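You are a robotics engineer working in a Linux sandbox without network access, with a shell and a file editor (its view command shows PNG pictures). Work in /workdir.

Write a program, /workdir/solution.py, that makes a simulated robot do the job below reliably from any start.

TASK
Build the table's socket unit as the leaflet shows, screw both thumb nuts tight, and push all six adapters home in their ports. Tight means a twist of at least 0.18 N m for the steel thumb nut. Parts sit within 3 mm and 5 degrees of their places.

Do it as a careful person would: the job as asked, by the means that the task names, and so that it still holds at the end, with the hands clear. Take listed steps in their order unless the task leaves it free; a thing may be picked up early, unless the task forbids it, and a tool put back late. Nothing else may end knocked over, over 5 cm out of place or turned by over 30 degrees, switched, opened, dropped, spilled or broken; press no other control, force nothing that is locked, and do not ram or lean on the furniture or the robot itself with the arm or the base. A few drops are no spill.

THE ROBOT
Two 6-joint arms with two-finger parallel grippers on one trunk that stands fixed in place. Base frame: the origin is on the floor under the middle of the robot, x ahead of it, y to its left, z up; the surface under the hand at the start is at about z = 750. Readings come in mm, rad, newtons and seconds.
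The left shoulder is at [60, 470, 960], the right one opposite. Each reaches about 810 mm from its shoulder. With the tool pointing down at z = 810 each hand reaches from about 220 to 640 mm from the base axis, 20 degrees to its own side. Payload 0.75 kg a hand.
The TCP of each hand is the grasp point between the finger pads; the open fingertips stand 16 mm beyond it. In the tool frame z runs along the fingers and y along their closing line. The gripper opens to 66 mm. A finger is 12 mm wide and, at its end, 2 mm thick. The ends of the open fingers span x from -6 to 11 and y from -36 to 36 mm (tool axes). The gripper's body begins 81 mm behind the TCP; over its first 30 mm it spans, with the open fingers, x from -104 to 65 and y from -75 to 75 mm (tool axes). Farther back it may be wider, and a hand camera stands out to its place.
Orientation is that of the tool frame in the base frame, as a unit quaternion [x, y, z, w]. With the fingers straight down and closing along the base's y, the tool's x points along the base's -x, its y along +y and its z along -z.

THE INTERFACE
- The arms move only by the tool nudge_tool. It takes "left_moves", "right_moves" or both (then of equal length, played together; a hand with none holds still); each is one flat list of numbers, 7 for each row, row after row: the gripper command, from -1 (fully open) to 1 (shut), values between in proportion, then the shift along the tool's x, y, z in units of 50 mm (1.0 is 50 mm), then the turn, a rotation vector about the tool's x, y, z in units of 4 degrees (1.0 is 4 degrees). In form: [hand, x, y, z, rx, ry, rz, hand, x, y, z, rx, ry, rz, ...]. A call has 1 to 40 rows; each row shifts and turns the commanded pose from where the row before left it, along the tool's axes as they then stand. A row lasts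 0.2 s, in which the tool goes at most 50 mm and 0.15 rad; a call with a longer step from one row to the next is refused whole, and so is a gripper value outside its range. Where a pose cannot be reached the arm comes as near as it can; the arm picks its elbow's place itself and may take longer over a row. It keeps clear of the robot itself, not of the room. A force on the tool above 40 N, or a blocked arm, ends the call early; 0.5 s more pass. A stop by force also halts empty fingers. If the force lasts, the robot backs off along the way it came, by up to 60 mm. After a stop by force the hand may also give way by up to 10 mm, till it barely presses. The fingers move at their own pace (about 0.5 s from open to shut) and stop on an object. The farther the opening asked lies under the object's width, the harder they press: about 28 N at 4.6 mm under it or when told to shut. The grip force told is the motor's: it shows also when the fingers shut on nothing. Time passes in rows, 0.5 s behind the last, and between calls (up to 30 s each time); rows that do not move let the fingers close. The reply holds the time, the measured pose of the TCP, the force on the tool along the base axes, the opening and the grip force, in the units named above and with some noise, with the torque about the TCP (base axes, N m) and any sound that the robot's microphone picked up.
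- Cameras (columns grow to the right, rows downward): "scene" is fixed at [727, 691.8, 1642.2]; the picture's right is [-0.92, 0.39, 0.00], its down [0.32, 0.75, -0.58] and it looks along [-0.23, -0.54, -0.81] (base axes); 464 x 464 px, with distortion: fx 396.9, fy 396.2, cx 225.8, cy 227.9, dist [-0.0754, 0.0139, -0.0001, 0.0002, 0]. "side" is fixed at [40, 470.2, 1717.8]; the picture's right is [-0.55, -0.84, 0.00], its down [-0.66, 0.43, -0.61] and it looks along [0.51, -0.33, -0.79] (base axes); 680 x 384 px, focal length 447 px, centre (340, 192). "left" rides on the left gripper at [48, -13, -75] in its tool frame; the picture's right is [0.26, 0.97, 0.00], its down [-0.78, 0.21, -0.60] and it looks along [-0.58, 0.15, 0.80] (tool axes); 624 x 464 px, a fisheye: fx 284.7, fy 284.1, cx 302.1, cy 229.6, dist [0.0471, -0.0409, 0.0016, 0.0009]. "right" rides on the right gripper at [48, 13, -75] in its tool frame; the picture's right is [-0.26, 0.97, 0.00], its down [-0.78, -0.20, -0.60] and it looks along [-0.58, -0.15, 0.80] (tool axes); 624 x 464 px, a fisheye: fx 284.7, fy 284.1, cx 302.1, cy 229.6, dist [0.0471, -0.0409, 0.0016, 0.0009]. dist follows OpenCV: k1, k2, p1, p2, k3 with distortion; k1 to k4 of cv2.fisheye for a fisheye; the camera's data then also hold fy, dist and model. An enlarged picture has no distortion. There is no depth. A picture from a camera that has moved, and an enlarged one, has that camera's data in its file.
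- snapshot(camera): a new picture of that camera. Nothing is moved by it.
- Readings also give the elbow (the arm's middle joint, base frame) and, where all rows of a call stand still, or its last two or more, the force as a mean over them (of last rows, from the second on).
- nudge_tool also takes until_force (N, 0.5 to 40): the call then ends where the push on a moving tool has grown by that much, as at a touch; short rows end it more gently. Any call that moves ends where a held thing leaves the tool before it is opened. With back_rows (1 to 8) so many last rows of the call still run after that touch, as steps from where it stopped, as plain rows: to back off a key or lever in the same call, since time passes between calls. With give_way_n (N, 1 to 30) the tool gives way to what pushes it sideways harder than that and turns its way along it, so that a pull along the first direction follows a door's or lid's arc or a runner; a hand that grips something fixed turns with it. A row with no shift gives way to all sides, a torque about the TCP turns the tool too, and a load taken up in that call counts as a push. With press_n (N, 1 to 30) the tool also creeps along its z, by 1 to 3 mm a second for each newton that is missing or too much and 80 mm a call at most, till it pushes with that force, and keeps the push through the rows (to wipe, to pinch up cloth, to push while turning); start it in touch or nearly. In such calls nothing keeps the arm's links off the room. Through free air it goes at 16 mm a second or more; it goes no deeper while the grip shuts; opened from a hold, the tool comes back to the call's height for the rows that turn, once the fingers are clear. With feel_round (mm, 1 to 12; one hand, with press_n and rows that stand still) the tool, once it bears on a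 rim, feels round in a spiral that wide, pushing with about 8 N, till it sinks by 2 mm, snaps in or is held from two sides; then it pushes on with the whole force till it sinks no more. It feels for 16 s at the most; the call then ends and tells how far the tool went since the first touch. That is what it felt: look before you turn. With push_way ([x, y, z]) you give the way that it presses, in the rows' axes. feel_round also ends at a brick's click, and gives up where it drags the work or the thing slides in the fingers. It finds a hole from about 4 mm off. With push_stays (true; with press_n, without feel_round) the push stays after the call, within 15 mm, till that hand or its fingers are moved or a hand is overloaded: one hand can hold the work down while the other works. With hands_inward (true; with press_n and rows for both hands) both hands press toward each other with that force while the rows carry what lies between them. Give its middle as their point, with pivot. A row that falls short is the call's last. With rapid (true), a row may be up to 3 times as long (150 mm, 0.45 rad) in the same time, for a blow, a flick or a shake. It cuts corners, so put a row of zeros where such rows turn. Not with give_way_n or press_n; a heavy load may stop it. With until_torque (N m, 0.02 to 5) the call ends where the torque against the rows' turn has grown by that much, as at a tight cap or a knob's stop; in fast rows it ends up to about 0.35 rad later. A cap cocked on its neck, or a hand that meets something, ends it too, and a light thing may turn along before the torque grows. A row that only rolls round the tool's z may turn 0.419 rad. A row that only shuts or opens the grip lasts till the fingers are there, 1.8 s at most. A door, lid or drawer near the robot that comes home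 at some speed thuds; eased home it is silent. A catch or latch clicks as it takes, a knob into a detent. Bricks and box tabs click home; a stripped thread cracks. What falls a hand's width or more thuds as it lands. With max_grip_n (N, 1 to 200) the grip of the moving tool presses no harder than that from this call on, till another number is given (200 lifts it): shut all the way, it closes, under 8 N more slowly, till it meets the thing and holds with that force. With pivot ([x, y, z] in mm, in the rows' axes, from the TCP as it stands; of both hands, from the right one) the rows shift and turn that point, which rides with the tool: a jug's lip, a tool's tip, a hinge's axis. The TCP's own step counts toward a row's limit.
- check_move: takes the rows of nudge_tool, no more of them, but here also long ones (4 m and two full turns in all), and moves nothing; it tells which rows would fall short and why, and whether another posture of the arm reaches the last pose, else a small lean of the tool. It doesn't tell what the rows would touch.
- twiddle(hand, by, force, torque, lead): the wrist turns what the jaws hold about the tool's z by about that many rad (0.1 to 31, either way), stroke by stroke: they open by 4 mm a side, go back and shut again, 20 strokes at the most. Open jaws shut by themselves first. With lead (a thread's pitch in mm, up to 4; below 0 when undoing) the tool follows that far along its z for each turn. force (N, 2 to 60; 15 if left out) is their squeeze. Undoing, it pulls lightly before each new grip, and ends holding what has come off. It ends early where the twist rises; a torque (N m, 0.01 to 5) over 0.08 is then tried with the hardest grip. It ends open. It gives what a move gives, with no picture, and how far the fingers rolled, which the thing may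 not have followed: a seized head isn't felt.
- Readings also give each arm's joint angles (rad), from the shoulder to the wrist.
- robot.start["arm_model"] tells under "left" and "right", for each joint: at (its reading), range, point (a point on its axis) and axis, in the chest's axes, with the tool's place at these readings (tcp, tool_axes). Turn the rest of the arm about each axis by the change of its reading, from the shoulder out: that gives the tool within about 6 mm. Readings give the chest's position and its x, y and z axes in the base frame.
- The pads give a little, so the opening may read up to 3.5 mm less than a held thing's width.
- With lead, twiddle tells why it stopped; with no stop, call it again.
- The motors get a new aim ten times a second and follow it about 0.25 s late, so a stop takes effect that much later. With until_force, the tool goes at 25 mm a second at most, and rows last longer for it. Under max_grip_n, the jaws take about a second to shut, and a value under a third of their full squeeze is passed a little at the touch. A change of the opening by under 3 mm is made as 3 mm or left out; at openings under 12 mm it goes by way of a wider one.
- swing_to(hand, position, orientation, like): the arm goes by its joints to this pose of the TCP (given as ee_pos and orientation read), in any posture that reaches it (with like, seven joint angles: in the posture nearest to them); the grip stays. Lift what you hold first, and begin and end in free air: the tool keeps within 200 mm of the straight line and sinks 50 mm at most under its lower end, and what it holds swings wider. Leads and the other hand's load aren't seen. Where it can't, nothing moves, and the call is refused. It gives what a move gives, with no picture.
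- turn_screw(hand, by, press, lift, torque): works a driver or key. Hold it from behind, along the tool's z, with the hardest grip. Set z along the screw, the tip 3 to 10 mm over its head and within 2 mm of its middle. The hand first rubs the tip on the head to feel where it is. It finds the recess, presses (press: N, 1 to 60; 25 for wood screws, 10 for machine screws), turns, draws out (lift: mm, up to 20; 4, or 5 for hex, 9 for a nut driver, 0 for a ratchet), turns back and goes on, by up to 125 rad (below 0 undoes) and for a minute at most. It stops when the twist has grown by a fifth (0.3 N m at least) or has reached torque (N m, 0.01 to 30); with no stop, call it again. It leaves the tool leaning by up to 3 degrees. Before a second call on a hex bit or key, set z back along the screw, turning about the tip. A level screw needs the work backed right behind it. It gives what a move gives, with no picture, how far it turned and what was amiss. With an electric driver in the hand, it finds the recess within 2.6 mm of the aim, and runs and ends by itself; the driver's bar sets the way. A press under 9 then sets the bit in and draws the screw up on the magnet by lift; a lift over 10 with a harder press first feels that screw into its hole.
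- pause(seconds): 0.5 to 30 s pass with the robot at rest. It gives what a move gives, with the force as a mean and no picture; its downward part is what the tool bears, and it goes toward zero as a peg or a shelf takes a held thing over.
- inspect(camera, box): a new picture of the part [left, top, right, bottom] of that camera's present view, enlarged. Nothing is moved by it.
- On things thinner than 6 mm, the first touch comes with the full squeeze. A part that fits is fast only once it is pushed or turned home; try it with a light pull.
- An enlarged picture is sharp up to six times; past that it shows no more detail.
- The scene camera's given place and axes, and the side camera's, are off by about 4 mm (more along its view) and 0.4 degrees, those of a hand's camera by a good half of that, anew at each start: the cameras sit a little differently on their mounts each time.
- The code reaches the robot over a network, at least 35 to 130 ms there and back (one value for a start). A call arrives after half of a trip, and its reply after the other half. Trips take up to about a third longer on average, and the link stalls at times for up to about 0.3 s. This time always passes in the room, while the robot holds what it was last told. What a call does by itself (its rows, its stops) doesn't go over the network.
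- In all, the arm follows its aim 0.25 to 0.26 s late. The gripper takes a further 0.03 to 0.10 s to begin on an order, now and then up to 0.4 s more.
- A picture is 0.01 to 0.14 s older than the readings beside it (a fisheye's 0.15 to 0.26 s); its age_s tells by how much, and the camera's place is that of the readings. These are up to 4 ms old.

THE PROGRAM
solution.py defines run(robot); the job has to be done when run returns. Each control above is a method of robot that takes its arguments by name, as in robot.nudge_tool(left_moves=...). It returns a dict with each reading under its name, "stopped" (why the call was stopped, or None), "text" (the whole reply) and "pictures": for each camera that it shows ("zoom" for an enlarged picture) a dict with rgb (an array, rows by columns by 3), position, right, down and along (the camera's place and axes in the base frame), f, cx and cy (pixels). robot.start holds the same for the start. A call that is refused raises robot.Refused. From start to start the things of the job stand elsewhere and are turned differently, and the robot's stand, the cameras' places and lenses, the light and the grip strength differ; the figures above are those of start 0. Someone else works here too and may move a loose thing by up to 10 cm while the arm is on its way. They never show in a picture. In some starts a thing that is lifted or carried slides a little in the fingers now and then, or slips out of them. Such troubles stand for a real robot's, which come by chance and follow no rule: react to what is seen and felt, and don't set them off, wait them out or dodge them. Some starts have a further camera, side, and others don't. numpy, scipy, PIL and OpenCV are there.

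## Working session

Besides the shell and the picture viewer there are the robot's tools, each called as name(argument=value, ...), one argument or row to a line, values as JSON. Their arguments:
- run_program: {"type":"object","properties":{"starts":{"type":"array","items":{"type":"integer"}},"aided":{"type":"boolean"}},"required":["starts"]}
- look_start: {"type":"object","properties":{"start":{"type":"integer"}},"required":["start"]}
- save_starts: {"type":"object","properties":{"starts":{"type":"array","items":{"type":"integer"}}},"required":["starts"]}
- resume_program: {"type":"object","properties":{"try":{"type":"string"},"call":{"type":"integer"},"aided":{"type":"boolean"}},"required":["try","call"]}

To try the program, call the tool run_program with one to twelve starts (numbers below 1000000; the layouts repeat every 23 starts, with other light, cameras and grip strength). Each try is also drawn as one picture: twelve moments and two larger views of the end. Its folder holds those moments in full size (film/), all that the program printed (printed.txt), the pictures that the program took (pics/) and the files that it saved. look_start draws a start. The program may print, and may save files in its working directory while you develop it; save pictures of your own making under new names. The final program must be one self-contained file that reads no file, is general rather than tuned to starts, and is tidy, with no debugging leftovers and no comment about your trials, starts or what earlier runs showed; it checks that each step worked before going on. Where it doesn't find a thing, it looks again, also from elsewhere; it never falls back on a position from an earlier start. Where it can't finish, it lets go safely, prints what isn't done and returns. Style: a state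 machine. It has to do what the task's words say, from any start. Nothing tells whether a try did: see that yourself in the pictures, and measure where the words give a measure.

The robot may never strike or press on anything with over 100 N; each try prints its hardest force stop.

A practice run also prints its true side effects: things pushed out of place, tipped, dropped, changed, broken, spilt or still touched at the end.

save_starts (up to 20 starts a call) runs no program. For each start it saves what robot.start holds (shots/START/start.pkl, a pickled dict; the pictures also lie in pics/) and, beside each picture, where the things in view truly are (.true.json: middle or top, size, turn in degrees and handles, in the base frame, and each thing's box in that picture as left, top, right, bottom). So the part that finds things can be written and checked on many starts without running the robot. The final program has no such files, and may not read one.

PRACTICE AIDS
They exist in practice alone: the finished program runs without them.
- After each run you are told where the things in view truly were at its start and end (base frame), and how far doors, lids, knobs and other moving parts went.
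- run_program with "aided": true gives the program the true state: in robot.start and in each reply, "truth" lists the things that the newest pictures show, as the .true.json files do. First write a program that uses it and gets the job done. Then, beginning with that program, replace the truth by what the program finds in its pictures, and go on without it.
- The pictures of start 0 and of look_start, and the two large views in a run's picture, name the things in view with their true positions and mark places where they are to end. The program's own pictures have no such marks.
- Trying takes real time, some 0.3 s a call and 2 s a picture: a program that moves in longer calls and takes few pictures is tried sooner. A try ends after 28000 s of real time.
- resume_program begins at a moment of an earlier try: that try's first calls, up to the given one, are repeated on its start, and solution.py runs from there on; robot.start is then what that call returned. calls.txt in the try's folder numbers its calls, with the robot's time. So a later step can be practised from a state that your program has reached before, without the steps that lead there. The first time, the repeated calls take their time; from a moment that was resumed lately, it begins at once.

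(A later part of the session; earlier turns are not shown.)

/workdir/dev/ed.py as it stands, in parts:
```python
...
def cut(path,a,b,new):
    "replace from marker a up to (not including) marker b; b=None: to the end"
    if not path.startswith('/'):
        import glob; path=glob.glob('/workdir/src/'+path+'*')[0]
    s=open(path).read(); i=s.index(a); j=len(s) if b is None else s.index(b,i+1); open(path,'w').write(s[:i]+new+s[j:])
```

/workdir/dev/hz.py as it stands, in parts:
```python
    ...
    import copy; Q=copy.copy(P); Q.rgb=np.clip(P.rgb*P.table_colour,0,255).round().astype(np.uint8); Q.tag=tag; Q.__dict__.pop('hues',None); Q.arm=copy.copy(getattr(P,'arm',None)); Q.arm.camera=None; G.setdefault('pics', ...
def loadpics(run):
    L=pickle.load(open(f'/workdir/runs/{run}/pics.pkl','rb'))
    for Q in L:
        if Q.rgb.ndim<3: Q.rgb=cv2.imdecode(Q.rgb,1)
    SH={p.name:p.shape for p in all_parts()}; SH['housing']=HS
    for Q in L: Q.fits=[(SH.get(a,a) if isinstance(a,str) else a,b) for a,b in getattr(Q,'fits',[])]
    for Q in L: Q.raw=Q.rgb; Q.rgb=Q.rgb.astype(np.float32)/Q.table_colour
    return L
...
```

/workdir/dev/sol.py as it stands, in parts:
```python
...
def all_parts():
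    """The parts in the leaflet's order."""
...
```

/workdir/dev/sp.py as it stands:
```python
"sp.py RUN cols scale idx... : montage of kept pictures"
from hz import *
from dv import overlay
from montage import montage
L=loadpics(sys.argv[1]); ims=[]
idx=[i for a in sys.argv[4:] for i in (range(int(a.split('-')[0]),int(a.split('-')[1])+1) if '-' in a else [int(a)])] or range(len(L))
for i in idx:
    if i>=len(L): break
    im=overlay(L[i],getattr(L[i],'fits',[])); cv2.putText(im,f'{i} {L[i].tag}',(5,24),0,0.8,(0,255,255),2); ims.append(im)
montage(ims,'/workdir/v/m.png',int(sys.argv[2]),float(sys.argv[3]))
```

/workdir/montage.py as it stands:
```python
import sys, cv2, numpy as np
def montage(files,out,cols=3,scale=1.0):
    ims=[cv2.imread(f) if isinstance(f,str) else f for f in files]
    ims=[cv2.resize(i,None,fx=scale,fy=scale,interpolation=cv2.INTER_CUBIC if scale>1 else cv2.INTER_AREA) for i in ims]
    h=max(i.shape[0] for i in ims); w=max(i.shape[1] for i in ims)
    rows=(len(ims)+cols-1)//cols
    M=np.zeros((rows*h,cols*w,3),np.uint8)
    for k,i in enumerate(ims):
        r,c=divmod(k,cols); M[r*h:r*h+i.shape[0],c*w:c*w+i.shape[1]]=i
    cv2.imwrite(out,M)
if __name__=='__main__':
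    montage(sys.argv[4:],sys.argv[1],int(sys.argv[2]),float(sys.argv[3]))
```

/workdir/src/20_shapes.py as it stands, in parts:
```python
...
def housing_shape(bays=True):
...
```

```bash
cd /workdir/dev; python3 sp.py 026_start85 3 0.8 149 150 151 152 153 187; cat ../src/30_vision.py ../src/35_search.py
```

```text
# ---------------------------------------------------------------- pictures and edge fitting

class Picture:
    """One picture with its lens. Colours are scaled so that the table top is about (1, 1, 1)."""

    def __init__(self, data, table_colour=None):
        self.f, self.fy = data["f"], data.get("fy", data["f"])
        self.centre = np.array([data["cx"], data["cy"]], float)
        self.lens, self.dist = data.get("model"), data.get("dist")
        axes = np.c_[data["right"], data["down"], data["along"]]
        self.told_pose = frame(Rotation.from_matrix(axes).as_matrix(), data["position"])
        self.pose = self.told_pose
        self.doubt = spread(self.pose, 0.4, 5.0)
        self.blockers = []
        rgb = np.asarray(data["rgb"], np.float32)
        self.table_colour = self._grey(rgb) if table_colour is None else table_colour
        self.rgb = cv2.GaussianBlur(rgb, (0, 0), 0.6) / self.table_colour
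        self.size = np.array(rgb.shape[1::-1])

    @staticmethod
    def _grey(rgb):
        pixels = rgb[::4, ::4].reshape(-1, 3)
        top = pixels.max(1)
        pixels = pixels[(top - pixels.min(1) < 0.22 * top) & (top > 0.55 * np.percentile(top, 97))]
        return np.median(pixels, axis=0).astype(np.float32) if len(pixels) > 50 else np.float32([140] * 3)

    def project(self, points):
        """Pixels of points given in the camera's axes."""
        xy, z = points[..., :2], points[..., 2:]
        if self.lens == "fisheye":
            radius = np.linalg.norm(xy, axis=-1, keepdims=True) + 1e-9
            angle = np.arctan2(radius, z)
            flat = xy / radius * angle * np.polyval([*self.dist[::-1], 1], angle ** 2)
        else:
            flat = xy / np.maximum(z, 1e-3)
            if self.lens:
                flat = flat * np.polyval([*self.dist[1::-1], 1], np.minimum((flat ** 2).sum(-1, keepdims=True), 1))
        return self.centre + flat * (self.f, self.fy)

    def pixels(self, points):
        return self.project(apply(inverse(self.pose), points))

    def rays(self, pixels):
        """Directions of pixels, in the room's axes."""
        flat = (np.asarray(pixels, float) - self.centre) / (self.f, self.fy)
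        bent = np.linalg.norm(flat, axis=-1, keepdims=True) + 1e-9
        true = bent
        if self.lens:
            terms = [*(self.dist[::-1] if self.lens == "fisheye" else self.dist[1::-1]), 1]
            for _ in range(8):
                true = bent / np.polyval(terms, true ** 2)
        angle = true if self.lens == "fisheye" else np.arctan(true)
        return np.concatenate([flat / bent * np.sin(angle), np.cos(angle)], -1) @ self.pose[:3, :3].T

    def on_level(self, pixels, z):
        """Where pixels meet the level z."""
        rays, eye = self.rays(pixels), self.pose[:3, 3]
        return eye + rays * (z - eye[2]) / np.minimum(rays[..., 2:], -0.02)

    def inside(self, pixels, margin=3):
        ok = ((pixels > margin) & (pixels < self.size - 1 - margin)).all(-1)
        if self.lens == "fisheye":
            ok &= np.linalg.norm(pixels - self.centre, axis=-1) < 1.07 * self.f
        return ok

    def shows(self, points, solids=()):
        """Which points of the room lie in the picture with nothing known before them."""
        local = apply(inverse(self.pose), points)
        return ((local[:, 2] > 5) & self.inside(self.project(local))
                & ~hidden(np.zeros(3), local, self.blockers) & ~hidden(self.pose[:3, 3], points, solids))

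    def colours(self, pixels):
        grid = np.asarray(pixels, np.float32)
        flat = grid.reshape(-1, grid.shape[-2], 2)
        return cv2.remap(self.rgb, flat, None, cv2.INTER_LINEAR,
                         borderMode=cv2.BORDER_REPLICATE).reshape(*grid.shape[:-1], 3)


def hue_and_depth(rgb):
    """Hue in degrees, and how deep the colour is (0 for grey)."""
    shape = rgb.shape[:-1]
    hsv = cv2.cvtColor(np.ascontiguousarray(rgb, np.float32).reshape(1, -1, 3), cv2.COLOR_RGB2HSV)[0]
    return hsv[:, 0].reshape(shape), (hsv[:, 1] * hsv[:, 2] / (hsv[:, 2] + 0.08)).reshape(shape)


def likeness(hue, depth, colour):
    """From 0 to 1: how well a hue and depth fit one of the parts' colours."""
    width = 14 if colour in ("red", "orange", "yellow") else 32
    off = np.abs((hue - HUES[colour] + 180) % 360 - 180)
    return np.clip((width - off) / (0.35 * width), 0, 1) * np.clip((depth - 0.14) / 0.14, 0, 1)


def edge_candidates(picture, pixels, normals, tints, creases, window, count=4):
    """Steps in colour along each normal: their offsets in pixels, and their strengths from 0 to 1."""
    step = 0.5 if window < 6 else 1.0
    reach = np.arange(-window - 3, window + 3.01, step)
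    line = pixels[:, None] + reach[None, :, None] * normals[:, None]
    side = normals[:, None, ::-1] * (1.3, -1.3)
    profile = (picture.colours(line - side) + picture.colours(line) + picture.colours(line + side)) / 3
    near, far = round(1 / step), round(2 / step)
    size = profile.shape[1] - 2 * far
    middle, before, after = (profile[:, k:k + size] for k in (far, 0, 2 * far))
    change = np.linalg.norm(profile[:, far + near:far + near + size] - profile[:, far - near:far - near + size], axis=2)
    contrast = change / (0.035 + 0.06 * middle.mean(2))
    strength = contrast ** 2 / (1 + contrast ** 2)
    hue, depth = hue_and_depth(profile)
    for index in np.unique(tints):
        rows, tint = tints == index, TINTS[index]
        if tint in HUES:
            like = likeness(hue[rows], depth[rows], tint)
            inner, outer = like[:, :size], like[:, 2 * far:]
            strength[rows] *= 0.02 + inner * np.where(creases[rows, None], 0.7 * outer, 1 - 0.65 * outer)
        elif tint != "any":
            rises = after[rows].sum(2) > before[rows].sum(2)
            strength[rows] *= np.where(creases[rows, None] | (rises == (tint == "dark")), 1, 0.1)
    left, mid, right = change[:, :-2], change[:, 1:-1], change[:, 2:]
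    strength = np.where((mid > left) & (mid >= right), strength[:, 1:-1], 0)
    offsets = reach[far + 1:-far - 1] + 0.5 * step * (left - right) / np.minimum(left - 2 * mid + right, -1e-6)
    best = np.argsort(-strength, axis=1)[:, :count]
    return np.take_along_axis(offsets, best, 1), np.take_along_axis(strength, best, 1)


Fit = namedtuple("Fit", "pose doubt support count evidence")
Fit.__doc__ = """A fitted pose and its covariance, the share of the edges in view that were found,
their number, and the information that the picture alone gives."""
NO_FIT = Fit(None, None, 0.0, 0, None)
EDGE_NOISE = 1.5


def fit_shape(picture, shape, pose, doubt, solids=(), tries=40, widest=45.0):
    """Moves a shape from a guessed pose in the room till its edges lie on the picture's.

    doubt is the covariance of the guess against the camera; solids may hide parts of the shape."""
    to_camera = inverse(picture.pose)
    first = local = to_camera @ pose
    columns = np.linalg.cholesky(carried(to_camera, doubt) + np.diag([1e-12] * 3 + [1e-8] * 3))
    blockers = picture.blockers + [planes_in(to_camera, planes) for planes in solids]
    random = np.random.default_rng(0)
    z, window = np.zeros(6), None
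    for stage in range(6):
        eye = inverse(local)[:3, 3]
        points, along, out, tints, creases = shape.seen_from(eye)
        spots = apply(local, points)
        pixels = picture.project(spots)
        keep = (spots[:, 2] > 5) & picture.inside(pixels)
        keep[keep] = ~hidden(eye, points[keep], shape.solids)
        keep[keep] = ~hidden(np.zeros(3), spots[keep], blockers)
        if keep.sum() < 8:
            return Fit(pose, doubt, 0.0, 0, np.zeros((6, 6)))
        spots, pixels, tints, creases = spots[keep], pixels[keep], tints[keep], creases[keep]
        slope = np.stack([picture.project(spots + 0.01 * axis) - pixels for axis in (X, Y, Z)], -1) / 0.01
        way, outward = (np.einsum("nij,nj->ni", slope, v[keep] @ local[:3, :3].T) for v in (along, out))
        normals = unit(way[:, ::-1] * (1, -1))
        normals *= np.where((normals * outward).sum(1) < 0, -1, 1)[:, None]
        pull = np.einsum("ni,nij->nj", normals, slope)
        plain = np.c_[np.cross(spots, pull), pull]
        rows = plain @ columns
        if window is None:
            window = float(np.clip(2.2 * np.percentile(np.linalg.norm(rows, axis=1), 70), 3.0, widest))
        offsets, strengths = edge_candidates(picture, pixels, normals, tints, creases, window)
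        starts = np.zeros((1, 6))
        if window > 5 and stage < 2:
            scale = 1.0 if stage == 0 else window / (2.2 * np.percentile(np.linalg.norm(rows, axis=1), 70))
            starts = np.r_[starts, random.normal(size=(tries, 6)) * min(scale, 1.0)]
        step, weights = settle_edges(rows, offsets, strengths, z, starts, window)
        z = z + step
        local = small_move(columns @ z) @ first
        if window <= 3.0 and stage > 0 and np.abs(rows @ step).max() < 1.0:
            break
        window = max(3.0, window / 2.5)
    information = (rows.T * weights) @ rows / EDGE_NOISE ** 2
    left = columns @ np.linalg.inv(information + np.eye(6)) @ columns.T
    back = adjoint(to_camera)
    evidence = back.T @ ((plain.T * weights) @ plain) @ back / EDGE_NOISE ** 2
    return Fit(picture.pose @ local, carried(picture.pose, left), float(weights.mean()), len(weights), evidence)


def settle_edges(rows, offsets, strengths, z, starts, window):
    """From several starts, the step that lays most edge points on candidates, and each point's weight."""
    steps = starts.copy()
    products = (rows[:, :, None] * rows[:, None, :]).reshape(len(rows), 36)
    blur = max(window / 3.5, 0.8)
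    last = max(window / 12, 0.8)
    while True:
        for _ in range(4):
            miss = offsets[None] - (steps @ rows.T)[:, :, None]
            near = strengths[None] * np.exp(-0.5 * np.minimum((miss / blur) ** 2, 30))
            total = near.sum(2)
            weights = total / (total + 0.15)
            mean_miss = (near * miss).sum(2) / (total + 1e-9)
            noise = max(EDGE_NOISE, 1.5 * blur) ** 2
            normal = (weights @ products).reshape(-1, 6, 6) / noise + np.eye(6)
            pull = (weights * mean_miss) @ rows / noise - (z + steps)
            steps = steps + np.linalg.solve(normal, pull[:, :, None])[:, :, 0]
        scores = np.log1p(np.minimum(total, 1) / 0.3).sum(1) - 1.0 * ((z + steps) ** 2).sum(1)
        order = np.argsort(-scores)
        if blur <= last:
            return steps[order[0]], np.minimum(weights[order[0]] * 1.15, 1)
        steps = steps[order[:max(3, len(order) // 3)]]
        blur = max(blur / 1.8, last)


def colour_blobs(picture, colour, least=6):
    """Patches of one of the parts' colours: (middle pixel, area, pixels) for each."""
    if not hasattr(picture, "hues"):
        picture.hues = hue_and_depth(picture.rgb)
    mask = (likeness(*picture.hues, colour) > 0.6).astype(np.uint8)
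    count, labels, stats, middles = cv2.connectedComponentsWithStats(mask, connectivity=4)
    blobs = []
    for k in range(1, count):
        left, top, width, height, area = stats[k]
        if area >= least:
            rows, cols = np.nonzero(labels[top:top + height, left:left + width] == k)
            blobs.append((middles[k], area, np.c_[cols + left, rows + top]))
    return blobs


def label_rows(picture, table_z):
    """Guesses of the housing's pose from rows of coloured patches that are spaced like its labels."""
    patches = {}
    for colour in HUES:
        spots = [picture.on_level(middle, table_z + LABEL_Z) for middle, _, _ in colour_blobs(picture, colour)]
        patches[colour] = np.array([s[:2] for s in spots if 250 < s[0] < 850 and abs(s[1]) < 500]).reshape(-1, 2)
    guesses = []
    for one, two in itertools.combinations(sorted(HUES, key=BAYS.get), 2):
        for a, b in itertools.product(patches[one], patches[two]):
            way = (b - a) / (BAYS[two] - BAYS[one])
            if not 0.75 < norm(way) < 1.3:
                continue
            misses = [np.linalg.norm(spots - (a + way * (BAYS[colour] - BAYS[one])), axis=1).min(initial=99)
                      for colour, spots in patches.items()]
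            score = sum(max(0.0, 1 - miss / 9) for miss in misses)
            if score > 2.3:
                origin = (a + b) / 2 - unit(way) * (BAYS[one] + BAYS[two]) / 2
                pose = shift(*origin, table_z) @ turn(Z, heading(way)) @ shift(y=-LABEL_Y)
                guesses.append((score, pose))
    kept = []
    for _, pose in sorted(guesses, key=lambda guess: -guess[0]):
        if all(norm(pose[:2, 3] - other[:2, 3]) > 15 for other in kept):
            kept.append(pose)
    return kept[:3]
# ---------------------------------------------------------------- searching a picture for a shape

UNSEEN = 0.3


class Overhead:
    """A square of one level of the room, as a picture shows it, redrawn from straight above."""

    def __init__(self, picture, centre, half, step, solids=()):
        self.picture, self.centre, self.step = picture, np.asarray(centre, float), step
        self.half = int(np.ceil(half / step))
        xs = np.arange(-self.half, self.half + 1) * step
        self.points = self.centre + np.stack(np.broadcast_arrays(xs[None], xs[:, None], 0.0), -1)
        blur = 0.4 * step * picture.f / norm(self.centre - picture.pose[:3, 3])
        source = cv2.GaussianBlur(picture.rgb, (0, 0), blur) if blur > 0.7 else picture.rgb
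        self.rgb = cv2.remap(source, picture.pixels(self.points).astype(np.float32), None, cv2.INTER_LINEAR,
                             borderMode=cv2.BORDER_REPLICATE)
        self.seen = self.shown(solids)
        self._edges, self._responses = None, {}

    def shown(self, solids):
        """Which cells the picture shows, with none of the solids before them."""
        coarse, nearest = self.points[1::3, 1::3], np.arange(len(self.points)) // 3
        seen = self.picture.shows(coarse.reshape(-1, 3), solids).reshape(coarse.shape[:2])
        return seen.take(nearest, 0, mode="clip").take(nearest, 1, mode="clip")

    def cells(self, points):
        """Columns and rows at which points of the room appear."""
        eye = self.picture.pose[:3, 3]
        flat = eye + (points - eye) * (self.centre[2] - eye[2]) / (points[..., 2:] - eye[2])
        return (flat - self.centre)[..., :2] / self.step + self.half

    @staticmethod
    def _beside(image, way):
        carry = np.float32([[1, 0, -way[0]], [0, 1, -way[1]]])
        return cv2.warpAffine(image, carry, image.shape[1::-1], borderMode=cv2.BORDER_REPLICATE)

    def edges(self):
        """For each of the ways, how much each cell looks like an edge across it."""
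        if self._edges is None:
            dx, dy = (cv2.Sobel(self.rgb, cv2.CV_32F, *order, ksize=3) / 4 for order in ((1, 0), (0, 1)))
            xx, xy, yy = (dx * dx).sum(2), (dx * dy).sum(2), (dy * dy).sum(2)
            contrast = (xx + yy) / (0.035 + 0.06 * self.rgb.mean(2)) ** 2
            across = [(c * c * xx + 2 * c * s * xy + s * s * yy) / (xx + yy + 1e-9) for c, s in WAYS[:8]]
            self._edges = [(contrast / (1 + contrast) * share ** 4).astype(np.float32) for share in across]
        return self._edges * 2

    def response(self, tint, crease):
        """Like edges, for the edges of a thing of this tint."""
        if (tint, crease) not in self._responses:
            like = likeness(*hue_and_depth(self.rgb), tint) if tint in HUES else self.rgb.mean(2)
            maps = []
            for way, edge in zip(WAYS, self.edges()):
                inner, outer = self._beside(like, -1.5 * way), self._beside(like, 1.5 * way)
                if tint in HUES:
                    edge = edge * inner * (0.7 * outer if crease else 1 - 0.65 * outer)
                elif tint != "any" and not crease:
                    edge = edge * np.where((outer > inner) == (tint == "dark"), 1, 0.1)
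                edge = edge.astype(np.float32)
                edge = np.maximum(edge, 0.8 * cv2.dilate(edge, np.ones((3, 3), np.uint8)))
                maps.append(np.where(self.seen, edge, np.float32(UNSEEN)))
            self._responses[tint, crease] = np.array(maps)
        return self._responses[tint, crease]

    def search(self, shape, poses, reach, most=5):
        """Slides a shape from each of the poses by up to reach; returns the best scores, each with its pose."""
        eye, span = self.picture.pose[:3, 3], int(reach / self.step)
        found = []
        for pose in poses:
            own_eye = apply(inverse(pose), eye)
            rows = shape.seen_from(own_eye)
            every = max(1, len(rows[0]) // 130)
            points, along, out, tints, creases = (row[::every] for row in rows)
            spots = apply(pose, points)
            cells = self.cells(spots)
            way, outward = (self.cells(spots + 0.1 * v @ pose[:3, :3].T) - cells for v in (along, out))
            normals = way[:, ::-1] * (1, -1)
            normals *= np.where((normals * outward).sum(1) < 0, -1, 1)[:, None]
            ways = (normals @ WAYS.T).argmax(1)
            cols, lines = np.round(cells).astype(int).T - span
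            keep = (np.minimum(cols, lines) >= 0) & (np.maximum(cols, lines) <= 2 * (self.half - span))
            keep &= ~hidden(own_eye, points, shape.solids)
            if keep.sum() < 12:
                continue
            scores = np.zeros((2 * span + 1,) * 2, np.float32)
            for tint, crease in set(zip(tints[keep], creases[keep])):
                these = keep & (tints == tint) & (creases == crease)
                windows = sliding_window_view(self.response(TINTS[tint], crease), scores.shape, (1, 2))
                scores += windows[ways[these], lines[these], cols[these]].sum(0)
            line, col = np.unravel_index(scores.argmax(), scores.shape)
            scale = (spots[:, 2].mean() - eye[2]) / (self.centre[2] - eye[2])
            step = np.array([col - span, line - span, 0]) * self.step * scale
            found.append((float(scores.max() / keep.sum()), moved(pose, step)))
        best = []
        for score, pose in sorted(found, key=lambda entry: -entry[0]):
            if len(best) < most and all(norm(rotvec(inverse(pose) @ other)) > rad(13)
                                        or norm(pose[:3, 3] - other[:3, 3]) > 6 * self.step for _, other in best):
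                best.append((score, pose))
        return bestbash:  7152 Killed                     python3 sp.py 026_start85 3 0.8 149 150 151 152 153 187
```

View /workdir/v/m.png

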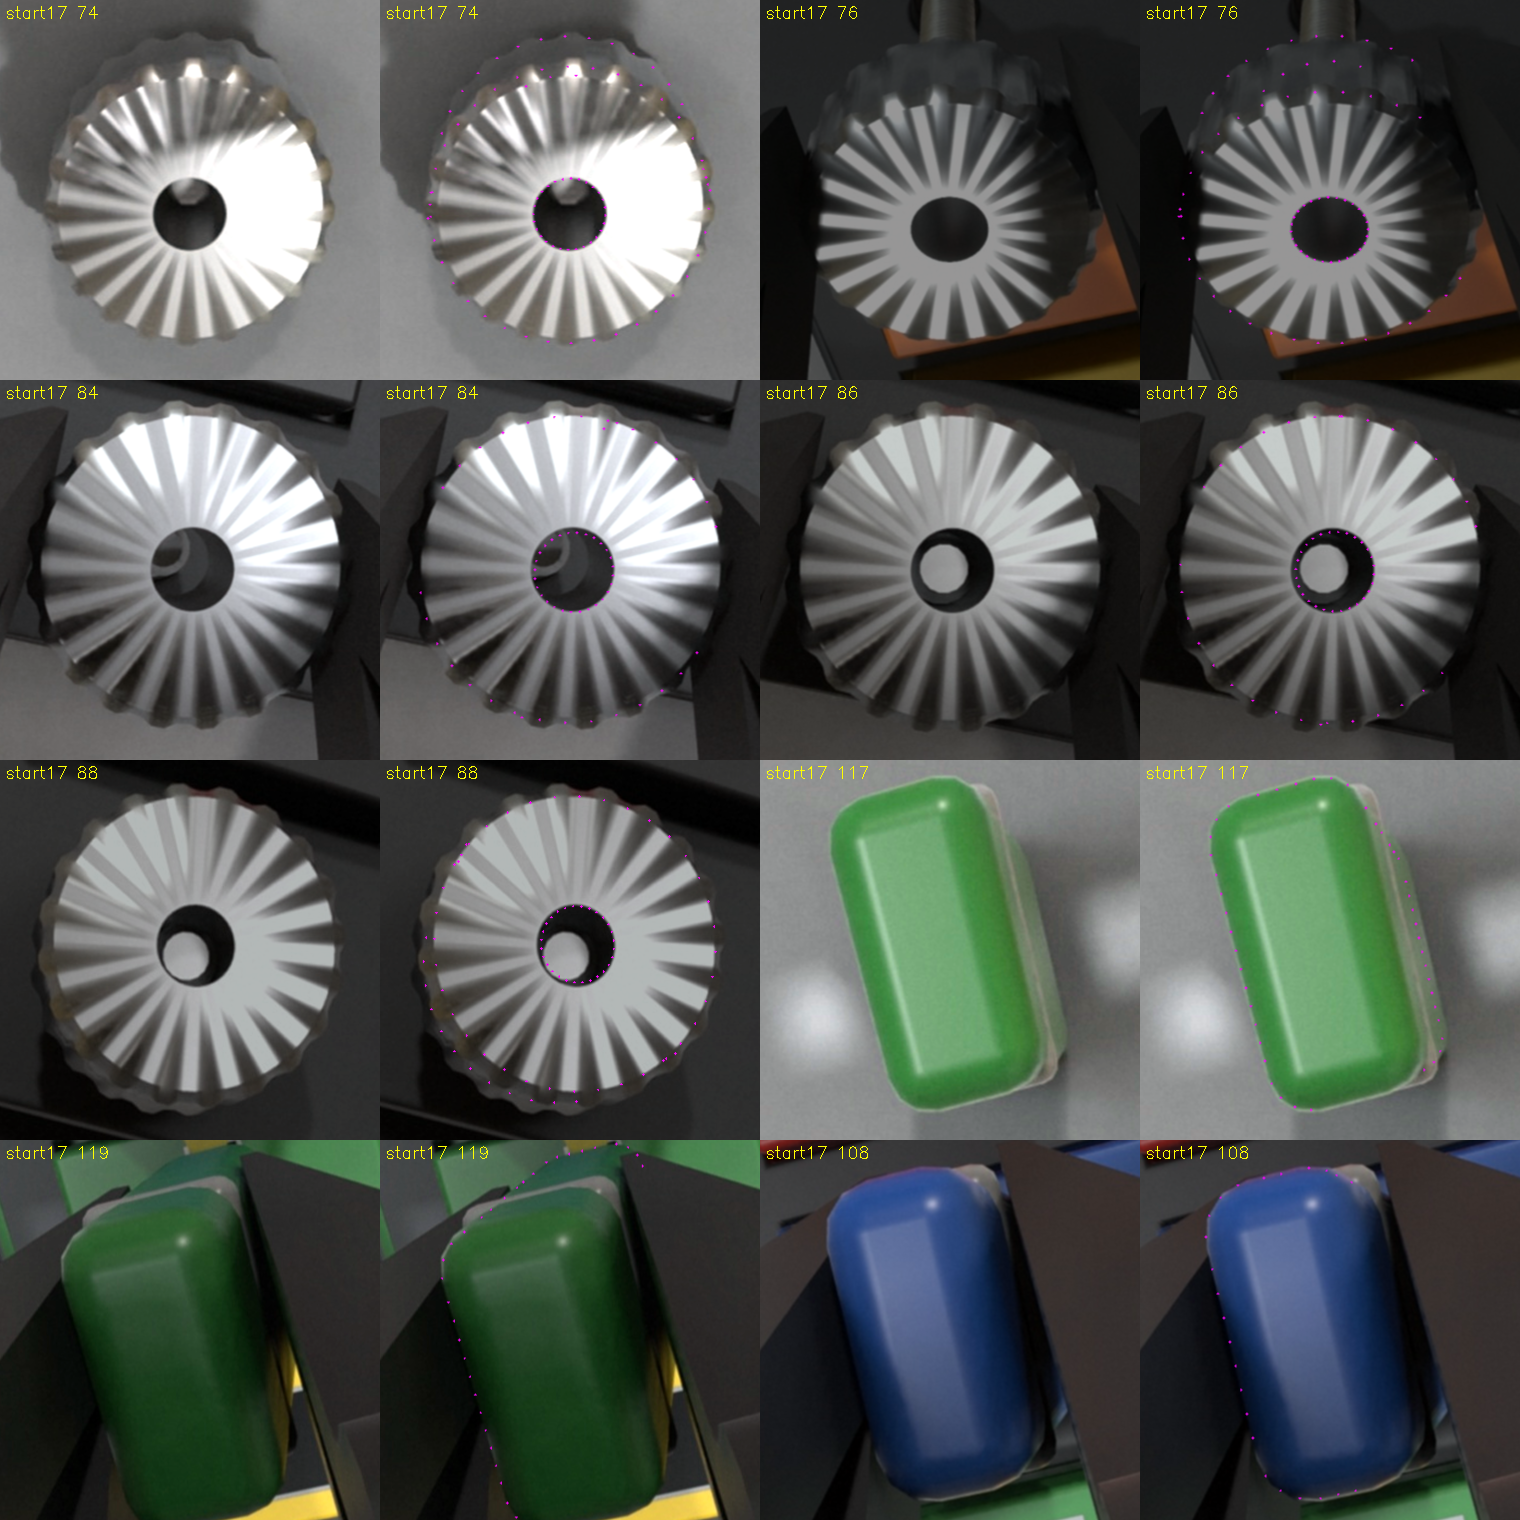

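```bash
cd /workdir/dev; sed -n '58,90p' hz.py; cat sp.py sq.py crop.py; cat ed.py; du -sh ../runs; df -h /workdir | tail -1
```

```text
    for Q in L:
        if Q.rgb.ndim<3: Q.rgb=cv2.imdecode(Q.rgb,1)
    SH={p.name:p.shape for p in all_parts()}; SH['housing']=HS
    for Q in L: Q.fits=[(SH.get(a,a) if isinstance(a,str) else a,b) for a,b in getattr(Q,'fits',[])]
    for Q in L: Q.raw=Q.rgb; Q.rgb=Q.rgb.astype(np.float32)/Q.table_colour
    return L
def sight(rig,arm,box,tag=''):
    P=rig.picture(arm,box); C=rig.calibration
    f=fit_shape(P,HS,C.housing,P.housing_doubt)
    pre=inverse(C.housing)@f.pose
    if f.support>0.7 and f.count>60: C.add(P,f)

    return P
BLIND=Obstacles([(np.eye(4),(340,-600,750),(900,600,830)),(np.eye(4),(660,-330,750),(900,330,1100))])
PARK=np.array([0.2,-0.3,1.75,0,1.5,0.3])
def calibrate(rig,n=5):
    C=rig.calibration; ob=BLIND
    for a in rig.arms: rig.sync(a)
    travel(rig,rig.right,PARK,ob)
    for a in rig.arms:
        s=a.side
        poses,ways=viewpoints(a,np.array([490,0,760]),330,0.45)
        travel(rig,a,first_clear(poses,effort(a.joints,a.joints_for(poses))+10*ways[:,2]+3*np.abs((poses@a.mount)[:,0,0]),ob,hand_balls(66),30),ob)
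        P=rig.picture(a); best=None
        for g in label_rows(P,750):
            f=fit_shape(P,HS,g,spread(g,(5,5,4),(8,8,25))); pass
            if best is None or f.support>best.support: best=f
        if C.housing is None: C.guess_housing(shift(*best.pose[:2,3],750)@turn(Z,heading(best.pose[:3,0])))
        C.add(P,best)
        for k in range(n):
            poses,ways=viewpoints(a,apply(C.housing,(-50*s,0,15)),240); ok=ways[:,2]<-0.6; poses=poses[ok]
            J=a.joints_for(poses); T=first_clear(poses,0.12*effort(a.joints,J)+5*(effort(a.joints,J)<0.8)-np.array([C.gain(a,j) for j in J]),ob,hand_balls(66),20)
            travel(rig,a,T,ob); pass
"sp.py RUN cols scale idx... : montage of kept pictures"
from hz import *
from dv import overlay
from montage import montage
L=loadpics(sys.argv[1]); ims=[]
idx=[i for a in sys.argv[4:] for i in (range(int(a.split('-')[0]),int(a.split('-')[1])+1) if '-' in a else [int(a)])] or range(len(L))
for i in idx:
    if i>=len(L): break
    im=overlay(L[i],getattr(L[i],'fits',[])); cv2.putText(im,f'{i} {L[i].tag}',(5,24),0,0.8,(0,255,255),2); ims.append(im)
montage(ims,'/workdir/v/m.png',int(sys.argv[2]),float(sys.argv[3]))
"sq.py cols scale RUN:idx,idx ... montage across runs"
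from hz import *
from dv import overlay
from montage import montage
ims=[]
for a in sys.argv[3:]:
    run,idx=a.split(':'); L=loadpics(run)
    for i in map(int,idx.split(',')):
        im=overlay(L[i],getattr(L[i],'fits',[])); cv2.putText(im,f'{run[-7:]} {i} {L[i].tag}',(5,24),0,0.8,(0,255,255),2); ims.append(im)
montage(ims,'/workdir/v/m.png',int(sys.argv[1]),float(sys.argv[2]))
"crop.py cols RUN:idx,idx : zoom on the best fit of each picture, plain and with overlay"
from hz import *
from dv import overlay
from montage import montage
ims=[]
for a in sys.argv[2:]:
    run,idx=a.split(':'); L=loadpics(run)
    for i in map(int,idx.split(',')):
        P=L[i]; sh,pose=P.fits[0]; px=P.pixels(apply(pose,sh.points)); c=(px.min(0)+px.max(0))/2; h=(px.max(0)-px.min(0)).max()*0.62; s=190/h
        for items in([],[(sh,pose)]):
            im=overlay(P,items,s); im=cv2.getRectSubPix(im,(380,380),tuple(map(float,(c+.5)*s))); cv2.putText(im,f'{run[-7:]} {i}',(5,18),0,0.55,(0,255,255),1); ims.append(im)
montage(ims,'/workdir/v/m.png',int(sys.argv[1]),1.0)
def sub(path,a,b,count=1):
    if not path.startswith('/'):
        import glob; path=glob.glob('/workdir/src/'+path+'*')[0]
    s=open(path).read(); assert a in s,(path,a); open(path,'w').write(s.replace(a,b,count))
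def cut(path,a,b,new):
    "replace from marker a up to (not including) marker b; b=None: to the end"
    if not path.startswith('/'):
        import glob; path=glob.glob('/workdir/src/'+path+'*')[0]
    s=open(path).read(); i=s.index(a); j=len(s) if b is None else s.index(b,i+1); open(path,'w').write(s[:i]+new+s[j:])
11G	../runs
/dev/vda        252G   13G   69G  16% /
```

```bash
cd /workdir/dev; python3 - <<'E'
from ed import *
cut('/workdir/dev/hz.py','def loadpics','def sight','''class loadpics:
    def __init__(s,run):
        s.L=pickle.load(open(glob.glob(f'/workdir/runs/{run}*/pics.pkl')[0],'rb')); s.SH={p.name:p.shape for p in all_parts()}; s.SH['housing']=housing_shape()
    def __len__(s): return len(s.L)
    def __getitem__(s,i):
        import copy; Q=copy.copy(s.L[i])
        if Q.rgb.ndim<3: Q.rgb=cv2.imdecode(Q.rgb,1)
        Q.fits=[(s.SH.get(a,a) if isinstance(a,str) else a,b) for a,b in getattr(Q,'fits',[])]
        Q.raw=Q.rgb; Q.rgb=Q.rgb.astype(np.float32)/Q.table_colour
        return Q
''')
E
python3 sp.py 026_start85 3 0.8 149 150 151 152 153 187; sed -n '1,241p' ../src/20_shapes.py | awk '/^def hood_shape/,/^def nut_shape/'
```

```text
def hood_shape():
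    shape = Shape(3.0)
    shape.block((-HOOD_X, -HOOD_Y, HOOD_TOP - HOOD_ROOF), (HOOD_X, HOOD_Y, HOOD_TOP), foot=False)
    for side in (-1, 1):
        shape.edge((-HOOD_X, side * HOOD_Y, 0), (HOOD_X, side * HOOD_Y, 0), side * Y, -Z, "dark")
        shape.ring(side * STUD_X, 0, HOOD_TOP, 4.0, count=16)
    for colour, x in BAYS.items():
        shape.mark(x, 0, MODULE_WIDTH[colour] / 2 - 1, HEAD_DEPTH / 2 + 1, HOOD_TOP)
    shape.solids = []
    shape.solid((-HOOD_X, -HOOD_Y, 0), (HOOD_X, HOOD_Y, HOOD_TOP))
    shape.boxes = [(np.array([-HOOD_X, -HOOD_Y, 0]), np.array([HOOD_X, HOOD_Y, HOOD_TOP]))]
    return shape.done()


# One finger in the tool's axes, its y counted outward from half the opening.
FINGER_PIECES = [
    [(x, y, z) for xs, ys, z in (((-4.5, 5.5), (0, 2), 16), ((-20, 19), (4.5, 20), -39))
     for x in xs for y in ys],
    [(x, y, z) for xs, ys, z in (((-20, 19), (4.5, 20), -39), ((-24, 28), (5.5, 23), -50),
                                 ((-25, 29), (6, 23), -60), ((-19, 19), (7, 23), -81))
     for x in xs for y in ys]]
FINGER_SOLIDS = [hull_planes(np.array(piece) * (1, side, 1), 1.5) for side in (-1, 1) for piece in FINGER_PIECES]


def finger_solids(opening):
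    sides = (-1, -1, 1, 1)
    fingers = [planes_in(shift(y=side * opening / 2), planes) for side, planes in zip(sides, FINGER_SOLIDS)]
    return fingers + [box_planes((-28, -75, -105), (28, 75, -79))]
```

View /workdir/v/m.png

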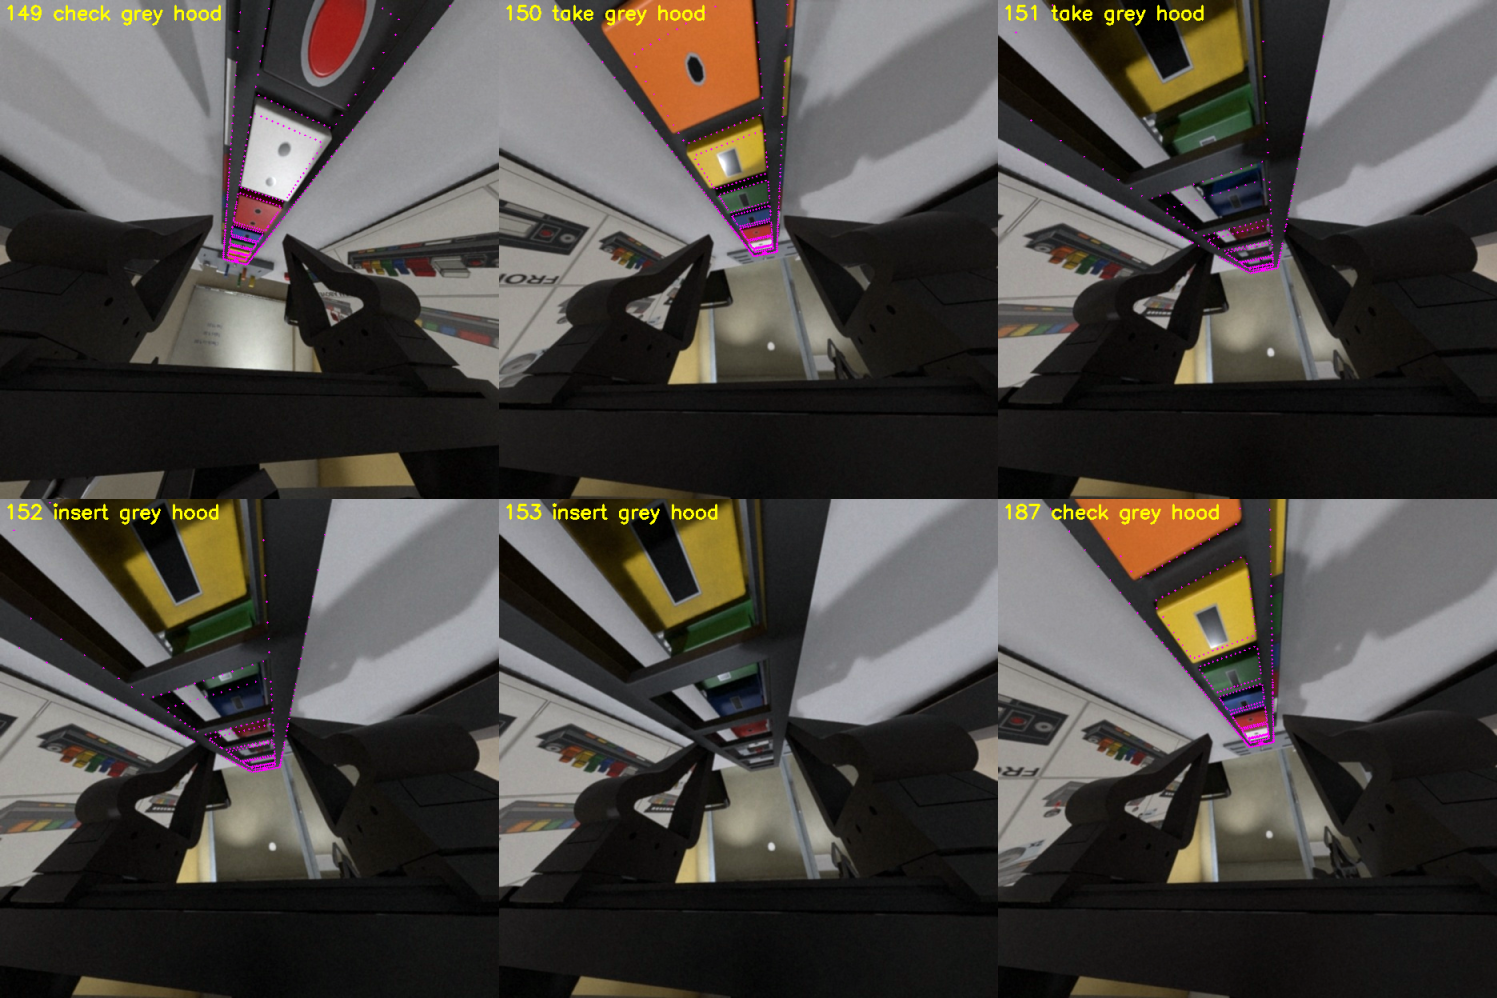

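```bash
cd /workdir/dev; for r in 86 88; do python3 lg.py 026_start$r 560 1100 -crept -shut -housing\ None -press\ 4 | awk '/TAKE grey hood/{f=1} /TAKE right nut/{f=0} f' | cut -c1-118 | head -48; echo; done
```

```text
582.5 [375] TAKE grey hood left w9 30H~18>25H to [295 100]
593.6 #135 grey hood sup 0.92 n 553 moved [-0.7 -1.0 0.2] [0 -0.1 -0.1] T[621 13 760] y-90 t0
601.9 #136 load sup 0.97 n 273 change [1 -0.2 0.8] r[0.9 -0.1 0.0] w 8.4 T[623 15 799] y-89 t18
601.9 [385] LAY_DOWN grey hood left w9 25H>25H to [270 -100]
606.4 #137 load sup 0.97 n 273 change [0 -0.1 0.1] r[0.8 0.0 0.5] w 8.4 T[273 -104 798] y-91 t2
615.3 [393] TAKE grey hood left w59 25L>25L to [513 6]
622 #138 grey hood sup 0.95 n 428 moved [-1.3 2.5 1.6] [-0.2 0.6 0] T[273 -101 760] y-90 t0
630.5 #139 load sup 0.81 n 326 change [-0.7 0.1 -0.3] r[0.5 -0.3 -0.6] w 58.1 T[269 -105 803] y-90 t0
630.5 [402] INSERT grey hood left w59 24L>24L to [513 6]
636.2 #140 load sup 0.88 n 326 change [-0.1 -0.1 0.1] r[0.1 0.0 0.0] w 58.1 T[516 -6 816] y-90 t1
636.2 seat rel [0.3 -0.1 34.1] r[-0.2 0.2 0.2]
643 press 3 rel [1.4 1.1 22.1] r[0.5 -0.6 0.0] F [-2 1 8]
659.9 ! went [-1.6 0.2 -0.4]
659.9 feel rel [1.3 -0.4 21.8] r[1.2 -1.3 0.7] F [0 0 10]
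664.5 #142 load sup 0.87 n 321 change [-0.1 0 -0.3] r[0 1.0 0.2] w 58.1 T[517 -7 820] y-90 t2
664.5 seat rel [0.9 1.2 37.8] r[0.6 0.7 -0.1]
671.3 press 3 rel [1.2 -0.6 22.3] r[0.1 -0.5 -0.0] F [1 -1 10]
688.1 ! went [-2.6 -0.5 -0.4]
688.1 feel rel [1.7 -3 21.7] r[-0.0 -1.2 -0.4] F [0 0 10]
693 #144 load sup 0.87 n 318 change [-0.3 0 -0.3] r[0.0 0.7 0.0] w 58.1 T[519 -8 822] y-90 t2
693 seat rel [1.3 2.8 40.1] r[0.5 0.3 -0.0]
700.7 press 3 rel [-0.6 2.3 22.2] r[0.2 -0.3 0.4] F [8 -6 9]
717.5 ! went [-3.7 1.2 -0.5]
717.5 feel rel [-1.5 -1.5 21.7] r[-0.1 -1.2 -0.2] F [1 -1 10]
722.8 #146 load sup 0.88 n 315 change [-0.1 0 -0.3] r[0.2 0.8 0.0] w 58.1 T[513 -8 815] y-90 t1
722.8 seat rel [1.4 -2.8 32.7] r[-0.5 0.7 -0.2]
730.1 press 3 rel [1.1 2 22] r[0.2 -0.6 0.2] F [13 -10 10]
746.9 ! went [-0.7 0.6 -0.4]
746.9 feel rel [0.8 1.4 22.1] r[0.4 -1.3 0.4] F [2 -1 10]
751.6 #148 load sup 0.88 n 312 change [-0.1 0 -0.3] r[0 0.9 0.0] w 58.1 T[516 -6 817] y-90 t2
751.6 seat rel [-0.6 0.2 34.6] r[0.3 1.0 -0.0]
758.6 press 3 rel [0.7 0.6 22.2] r[-0.3 -0.4 0.0] F [0 0 9]
775.4 ! went [-4.3 1.2 -0.5]
775.4 feel rel [0 -3.5 21.4] r[0.3 -1.2 0.1] F [1 -1 10]
779.9 #150 load sup 0.89 n 311 change [-1.5 0 0.4] r[0.3 0.8 -0.1] w 58.1 T[516 -7 818] y-90 t2
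779.9 seat rel [1.5 -0.1 36] r[-0.4 1.0 -0.1]
787 press 3 rel [1 0 22] r[0 -0.3 0.0] F [-15 12 10]
803.8 ! went [-2.5 0.6 -0.4]
803.8 feel rel [0.6 -2.2 21.6] r[1.0 -1.0 0.4] F [0 -1 10]
808.6 #152 load sup 0.88 n 310 change [0.1 0 -0.4] r[0.2 0.6 -0.0] w 58.1 T[517 -7 821] y-90 t2
808.6 seat rel [1.9 1.4 38.3] r[0.1 0.1 -0.0]
815.8 press 3 rel [0.6 0.4 22] r[-0.0 -0.2 0.1] F [-8 6 9]
832.7 ! went [-1.6 1.1 -0.3]
832.7 feel rel [-0.6 -1.2 21.7] r[0.3 -0.6 1.2] F [1 -1 10]
832.7 TROUBLE the grey hood doesn't go in
832.7 [485] RECOVER grey hood
835.3 #154 load sup 0.88 n 306 change [0.8 0 -0.8] r[-0.1 0.2 0.1] w 58.1 T[513 -3 830] y-89 t1
835.3 [488] INSERT grey hood left w59 30L>30L to [513 6]

622.6 [409] TAKE grey hood left w9 35H~18>30H to [270 -100]
634.3 #138 grey hood sup 0.95 n 535 moved [-0.4 0.8 1.1] [0.1 0.1 0.1] T[615 0 760] y-90 t0
641.9 #139 load sup 0.97 n 261 change [0.9 0 -0.6] r[1 0 0.4] w 8.4 T[613 0 802] y-90 t18
641.9 [419] LAY_DOWN grey hood left w9 30H>30H to [270 -100]
647.1 #140 load sup 0.97 n 261 change [0 0.1 0] r[0.2 -0.0 0.0] w 8.4 T[267 -103 806] y-90 t1
650.1 ! nudge_tool left hand out of reach approached as far as the arm can: row 5 (row 5: the arm would meet the robot
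655.1 [427] TAKE grey hood left w59 30L>30L to [516 4]
662.4 #141 grey hood sup 0.95 n 418 moved [0.7 -0.7 -0.6] [0.2 0.1 0] T[270 -102 760] y-90 t0
670.2 #142 load sup 0.95 n 316 change [0.5 0.5 0.1] r[-0.0 -0.2 -0.5] w 58.6 T[269 -100 797] y-90 t1
670.2 [436] INSERT grey hood left w59 30L>30L to [516 4]
676 #143 load sup 0.92 n 319 change [-2.3 0 2.8] r[0.4 0.1 -0.0] w 58.6 T[514 3 814] y-90 t0
676 seat rel [2.5 -1.9 31.1] r[-0.6 0.3 -0.2]
682.6 press 3 rel [-0.4 1.1 21.8] r[-0.1 -0.4 0.1] F [-5 4 5]
700 ! went [-2.7 0.9 -0.4]
700 feel rel [-0.7 -0.6 21.6] r[0.3 -1.4 -0.4] F [1 -1 10]
704.5 #145 load sup 0.90 n 313 change [0 0 -0.4] r[0.2 1.6 0.0] w 58.3 T[516 3 823] y-90 t2
704.5 seat rel [1.6 0.4 40.3] r[0.3 1.3 -0.1]
711.5 press 3 rel [0.7 0.7 21.9] r[0.2 -0.3 -0.0] F [0 0 7]
728.5 ! went [-3.2 1.3 -0.4]
728.5 feel rel [-0.1 -2.2 21.7] r[-0.0 -1.3 0.4] F [1 -1 10]
733.2 #147 load sup 0.93 n 314 change [-0.2 0 -0.1] r[0.1 1.4 -0.0] w 58.3 T[515 7 814] y-90 t2
733.2 seat rel [-2.5 -1.3 31.1] r[-0.2 1.6 -0.0]
739.7 press 3 rel [0.1 0.7 21.7] r[-0.1 -0.5 0.1] F [0 1 7]
756.7 ! went [-3 1.3 -0.4]
756.7 feel rel [-0.8 -1.7 21.6] r[0.5 -1.4 0.4] F [0 0 10]
761.5 #149 load sup 0.93 n 311 change [-0.6 0.1 0.2] r[0.1 1.5 -0.1] w 58.3 T[516 6 819] y-90 t1
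761.5 seat rel [-0.1 -0.2 36.6] r[-0.2 1.1 0]
768.3 press 3 rel [0.7 1.6 22.1] r[0.1 -0.1 0.3] F [-6 5 8]
785.1 ! went [-2.7 0.8 -0.3]
785.1 feel rel [0.1 -0.3 21.9] r[1.2 -1.1 0.3] F [0 0 10]
789.6 #151 load sup 0.92 n 306 change [0.5 0 -0.5] r[-0.1 1.2 0.1] w 58.3 T[516 5 818] y-90 t2
789.6 seat rel [-0.2 0.2 35.5] r[0.2 1.3 -0.0]
795.9 press 3 rel [0.9 1.9 22] r[0.2 -0.6 0.1] F [6 -3 10]
812.7 ! went [-1.8 0.7 -0.2]
812.7 feel rel [0.3 0.4 21.8] r[0.8 -1.0 0.0] F [1 -1 10]
817 #153 load sup 0.93 n 300 change [0 0 -0.2] r[0 1 0.0] w 58.3 T[514 5 817] y-90 t1
817 seat rel [-0.4 -1.9 34.1] r[-0.1 0.7 -0.1]
823.5 press 3 rel [1.3 0.6 22] r[0.0 -0.6 0.0] F [-9 7 8]
840.3 ! went [-1 -0.1 -0.3]
840.3 feel rel [1.7 0.1 21.8] r[0.7 -1.5 -0.1] F [0 -1 10]
844.6 #155 load sup 0.94 n 288 change [-0.3 0 0] r[-0.0 1.5 0.0] w 58.3 T[516 5 817] y-90 t2
844.6 seat rel [0.6 0.7 34.9] r[0.0 1.5 0.0]
851.1 press 3 rel [0.4 0.6 22.1] r[0.0 -0.3 0.2] F [-6 4 8]
867.9 ! went [-3.5 1.9 -0.4]
867.9 feel rel [-1.1 -2.7 21.8] r[-0.2 -1.4 0.5] F [0 0 10]
867.9 TROUBLE the grey hood doesn't go in
867.9 [519] RECOVER grey hood
870.4 #157 load sup 0.94 n 268 change [0.1 0 -0.2] r[-0.0 1.5 0.0] w 58.3 T[513 7 835] y-89 t0
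```

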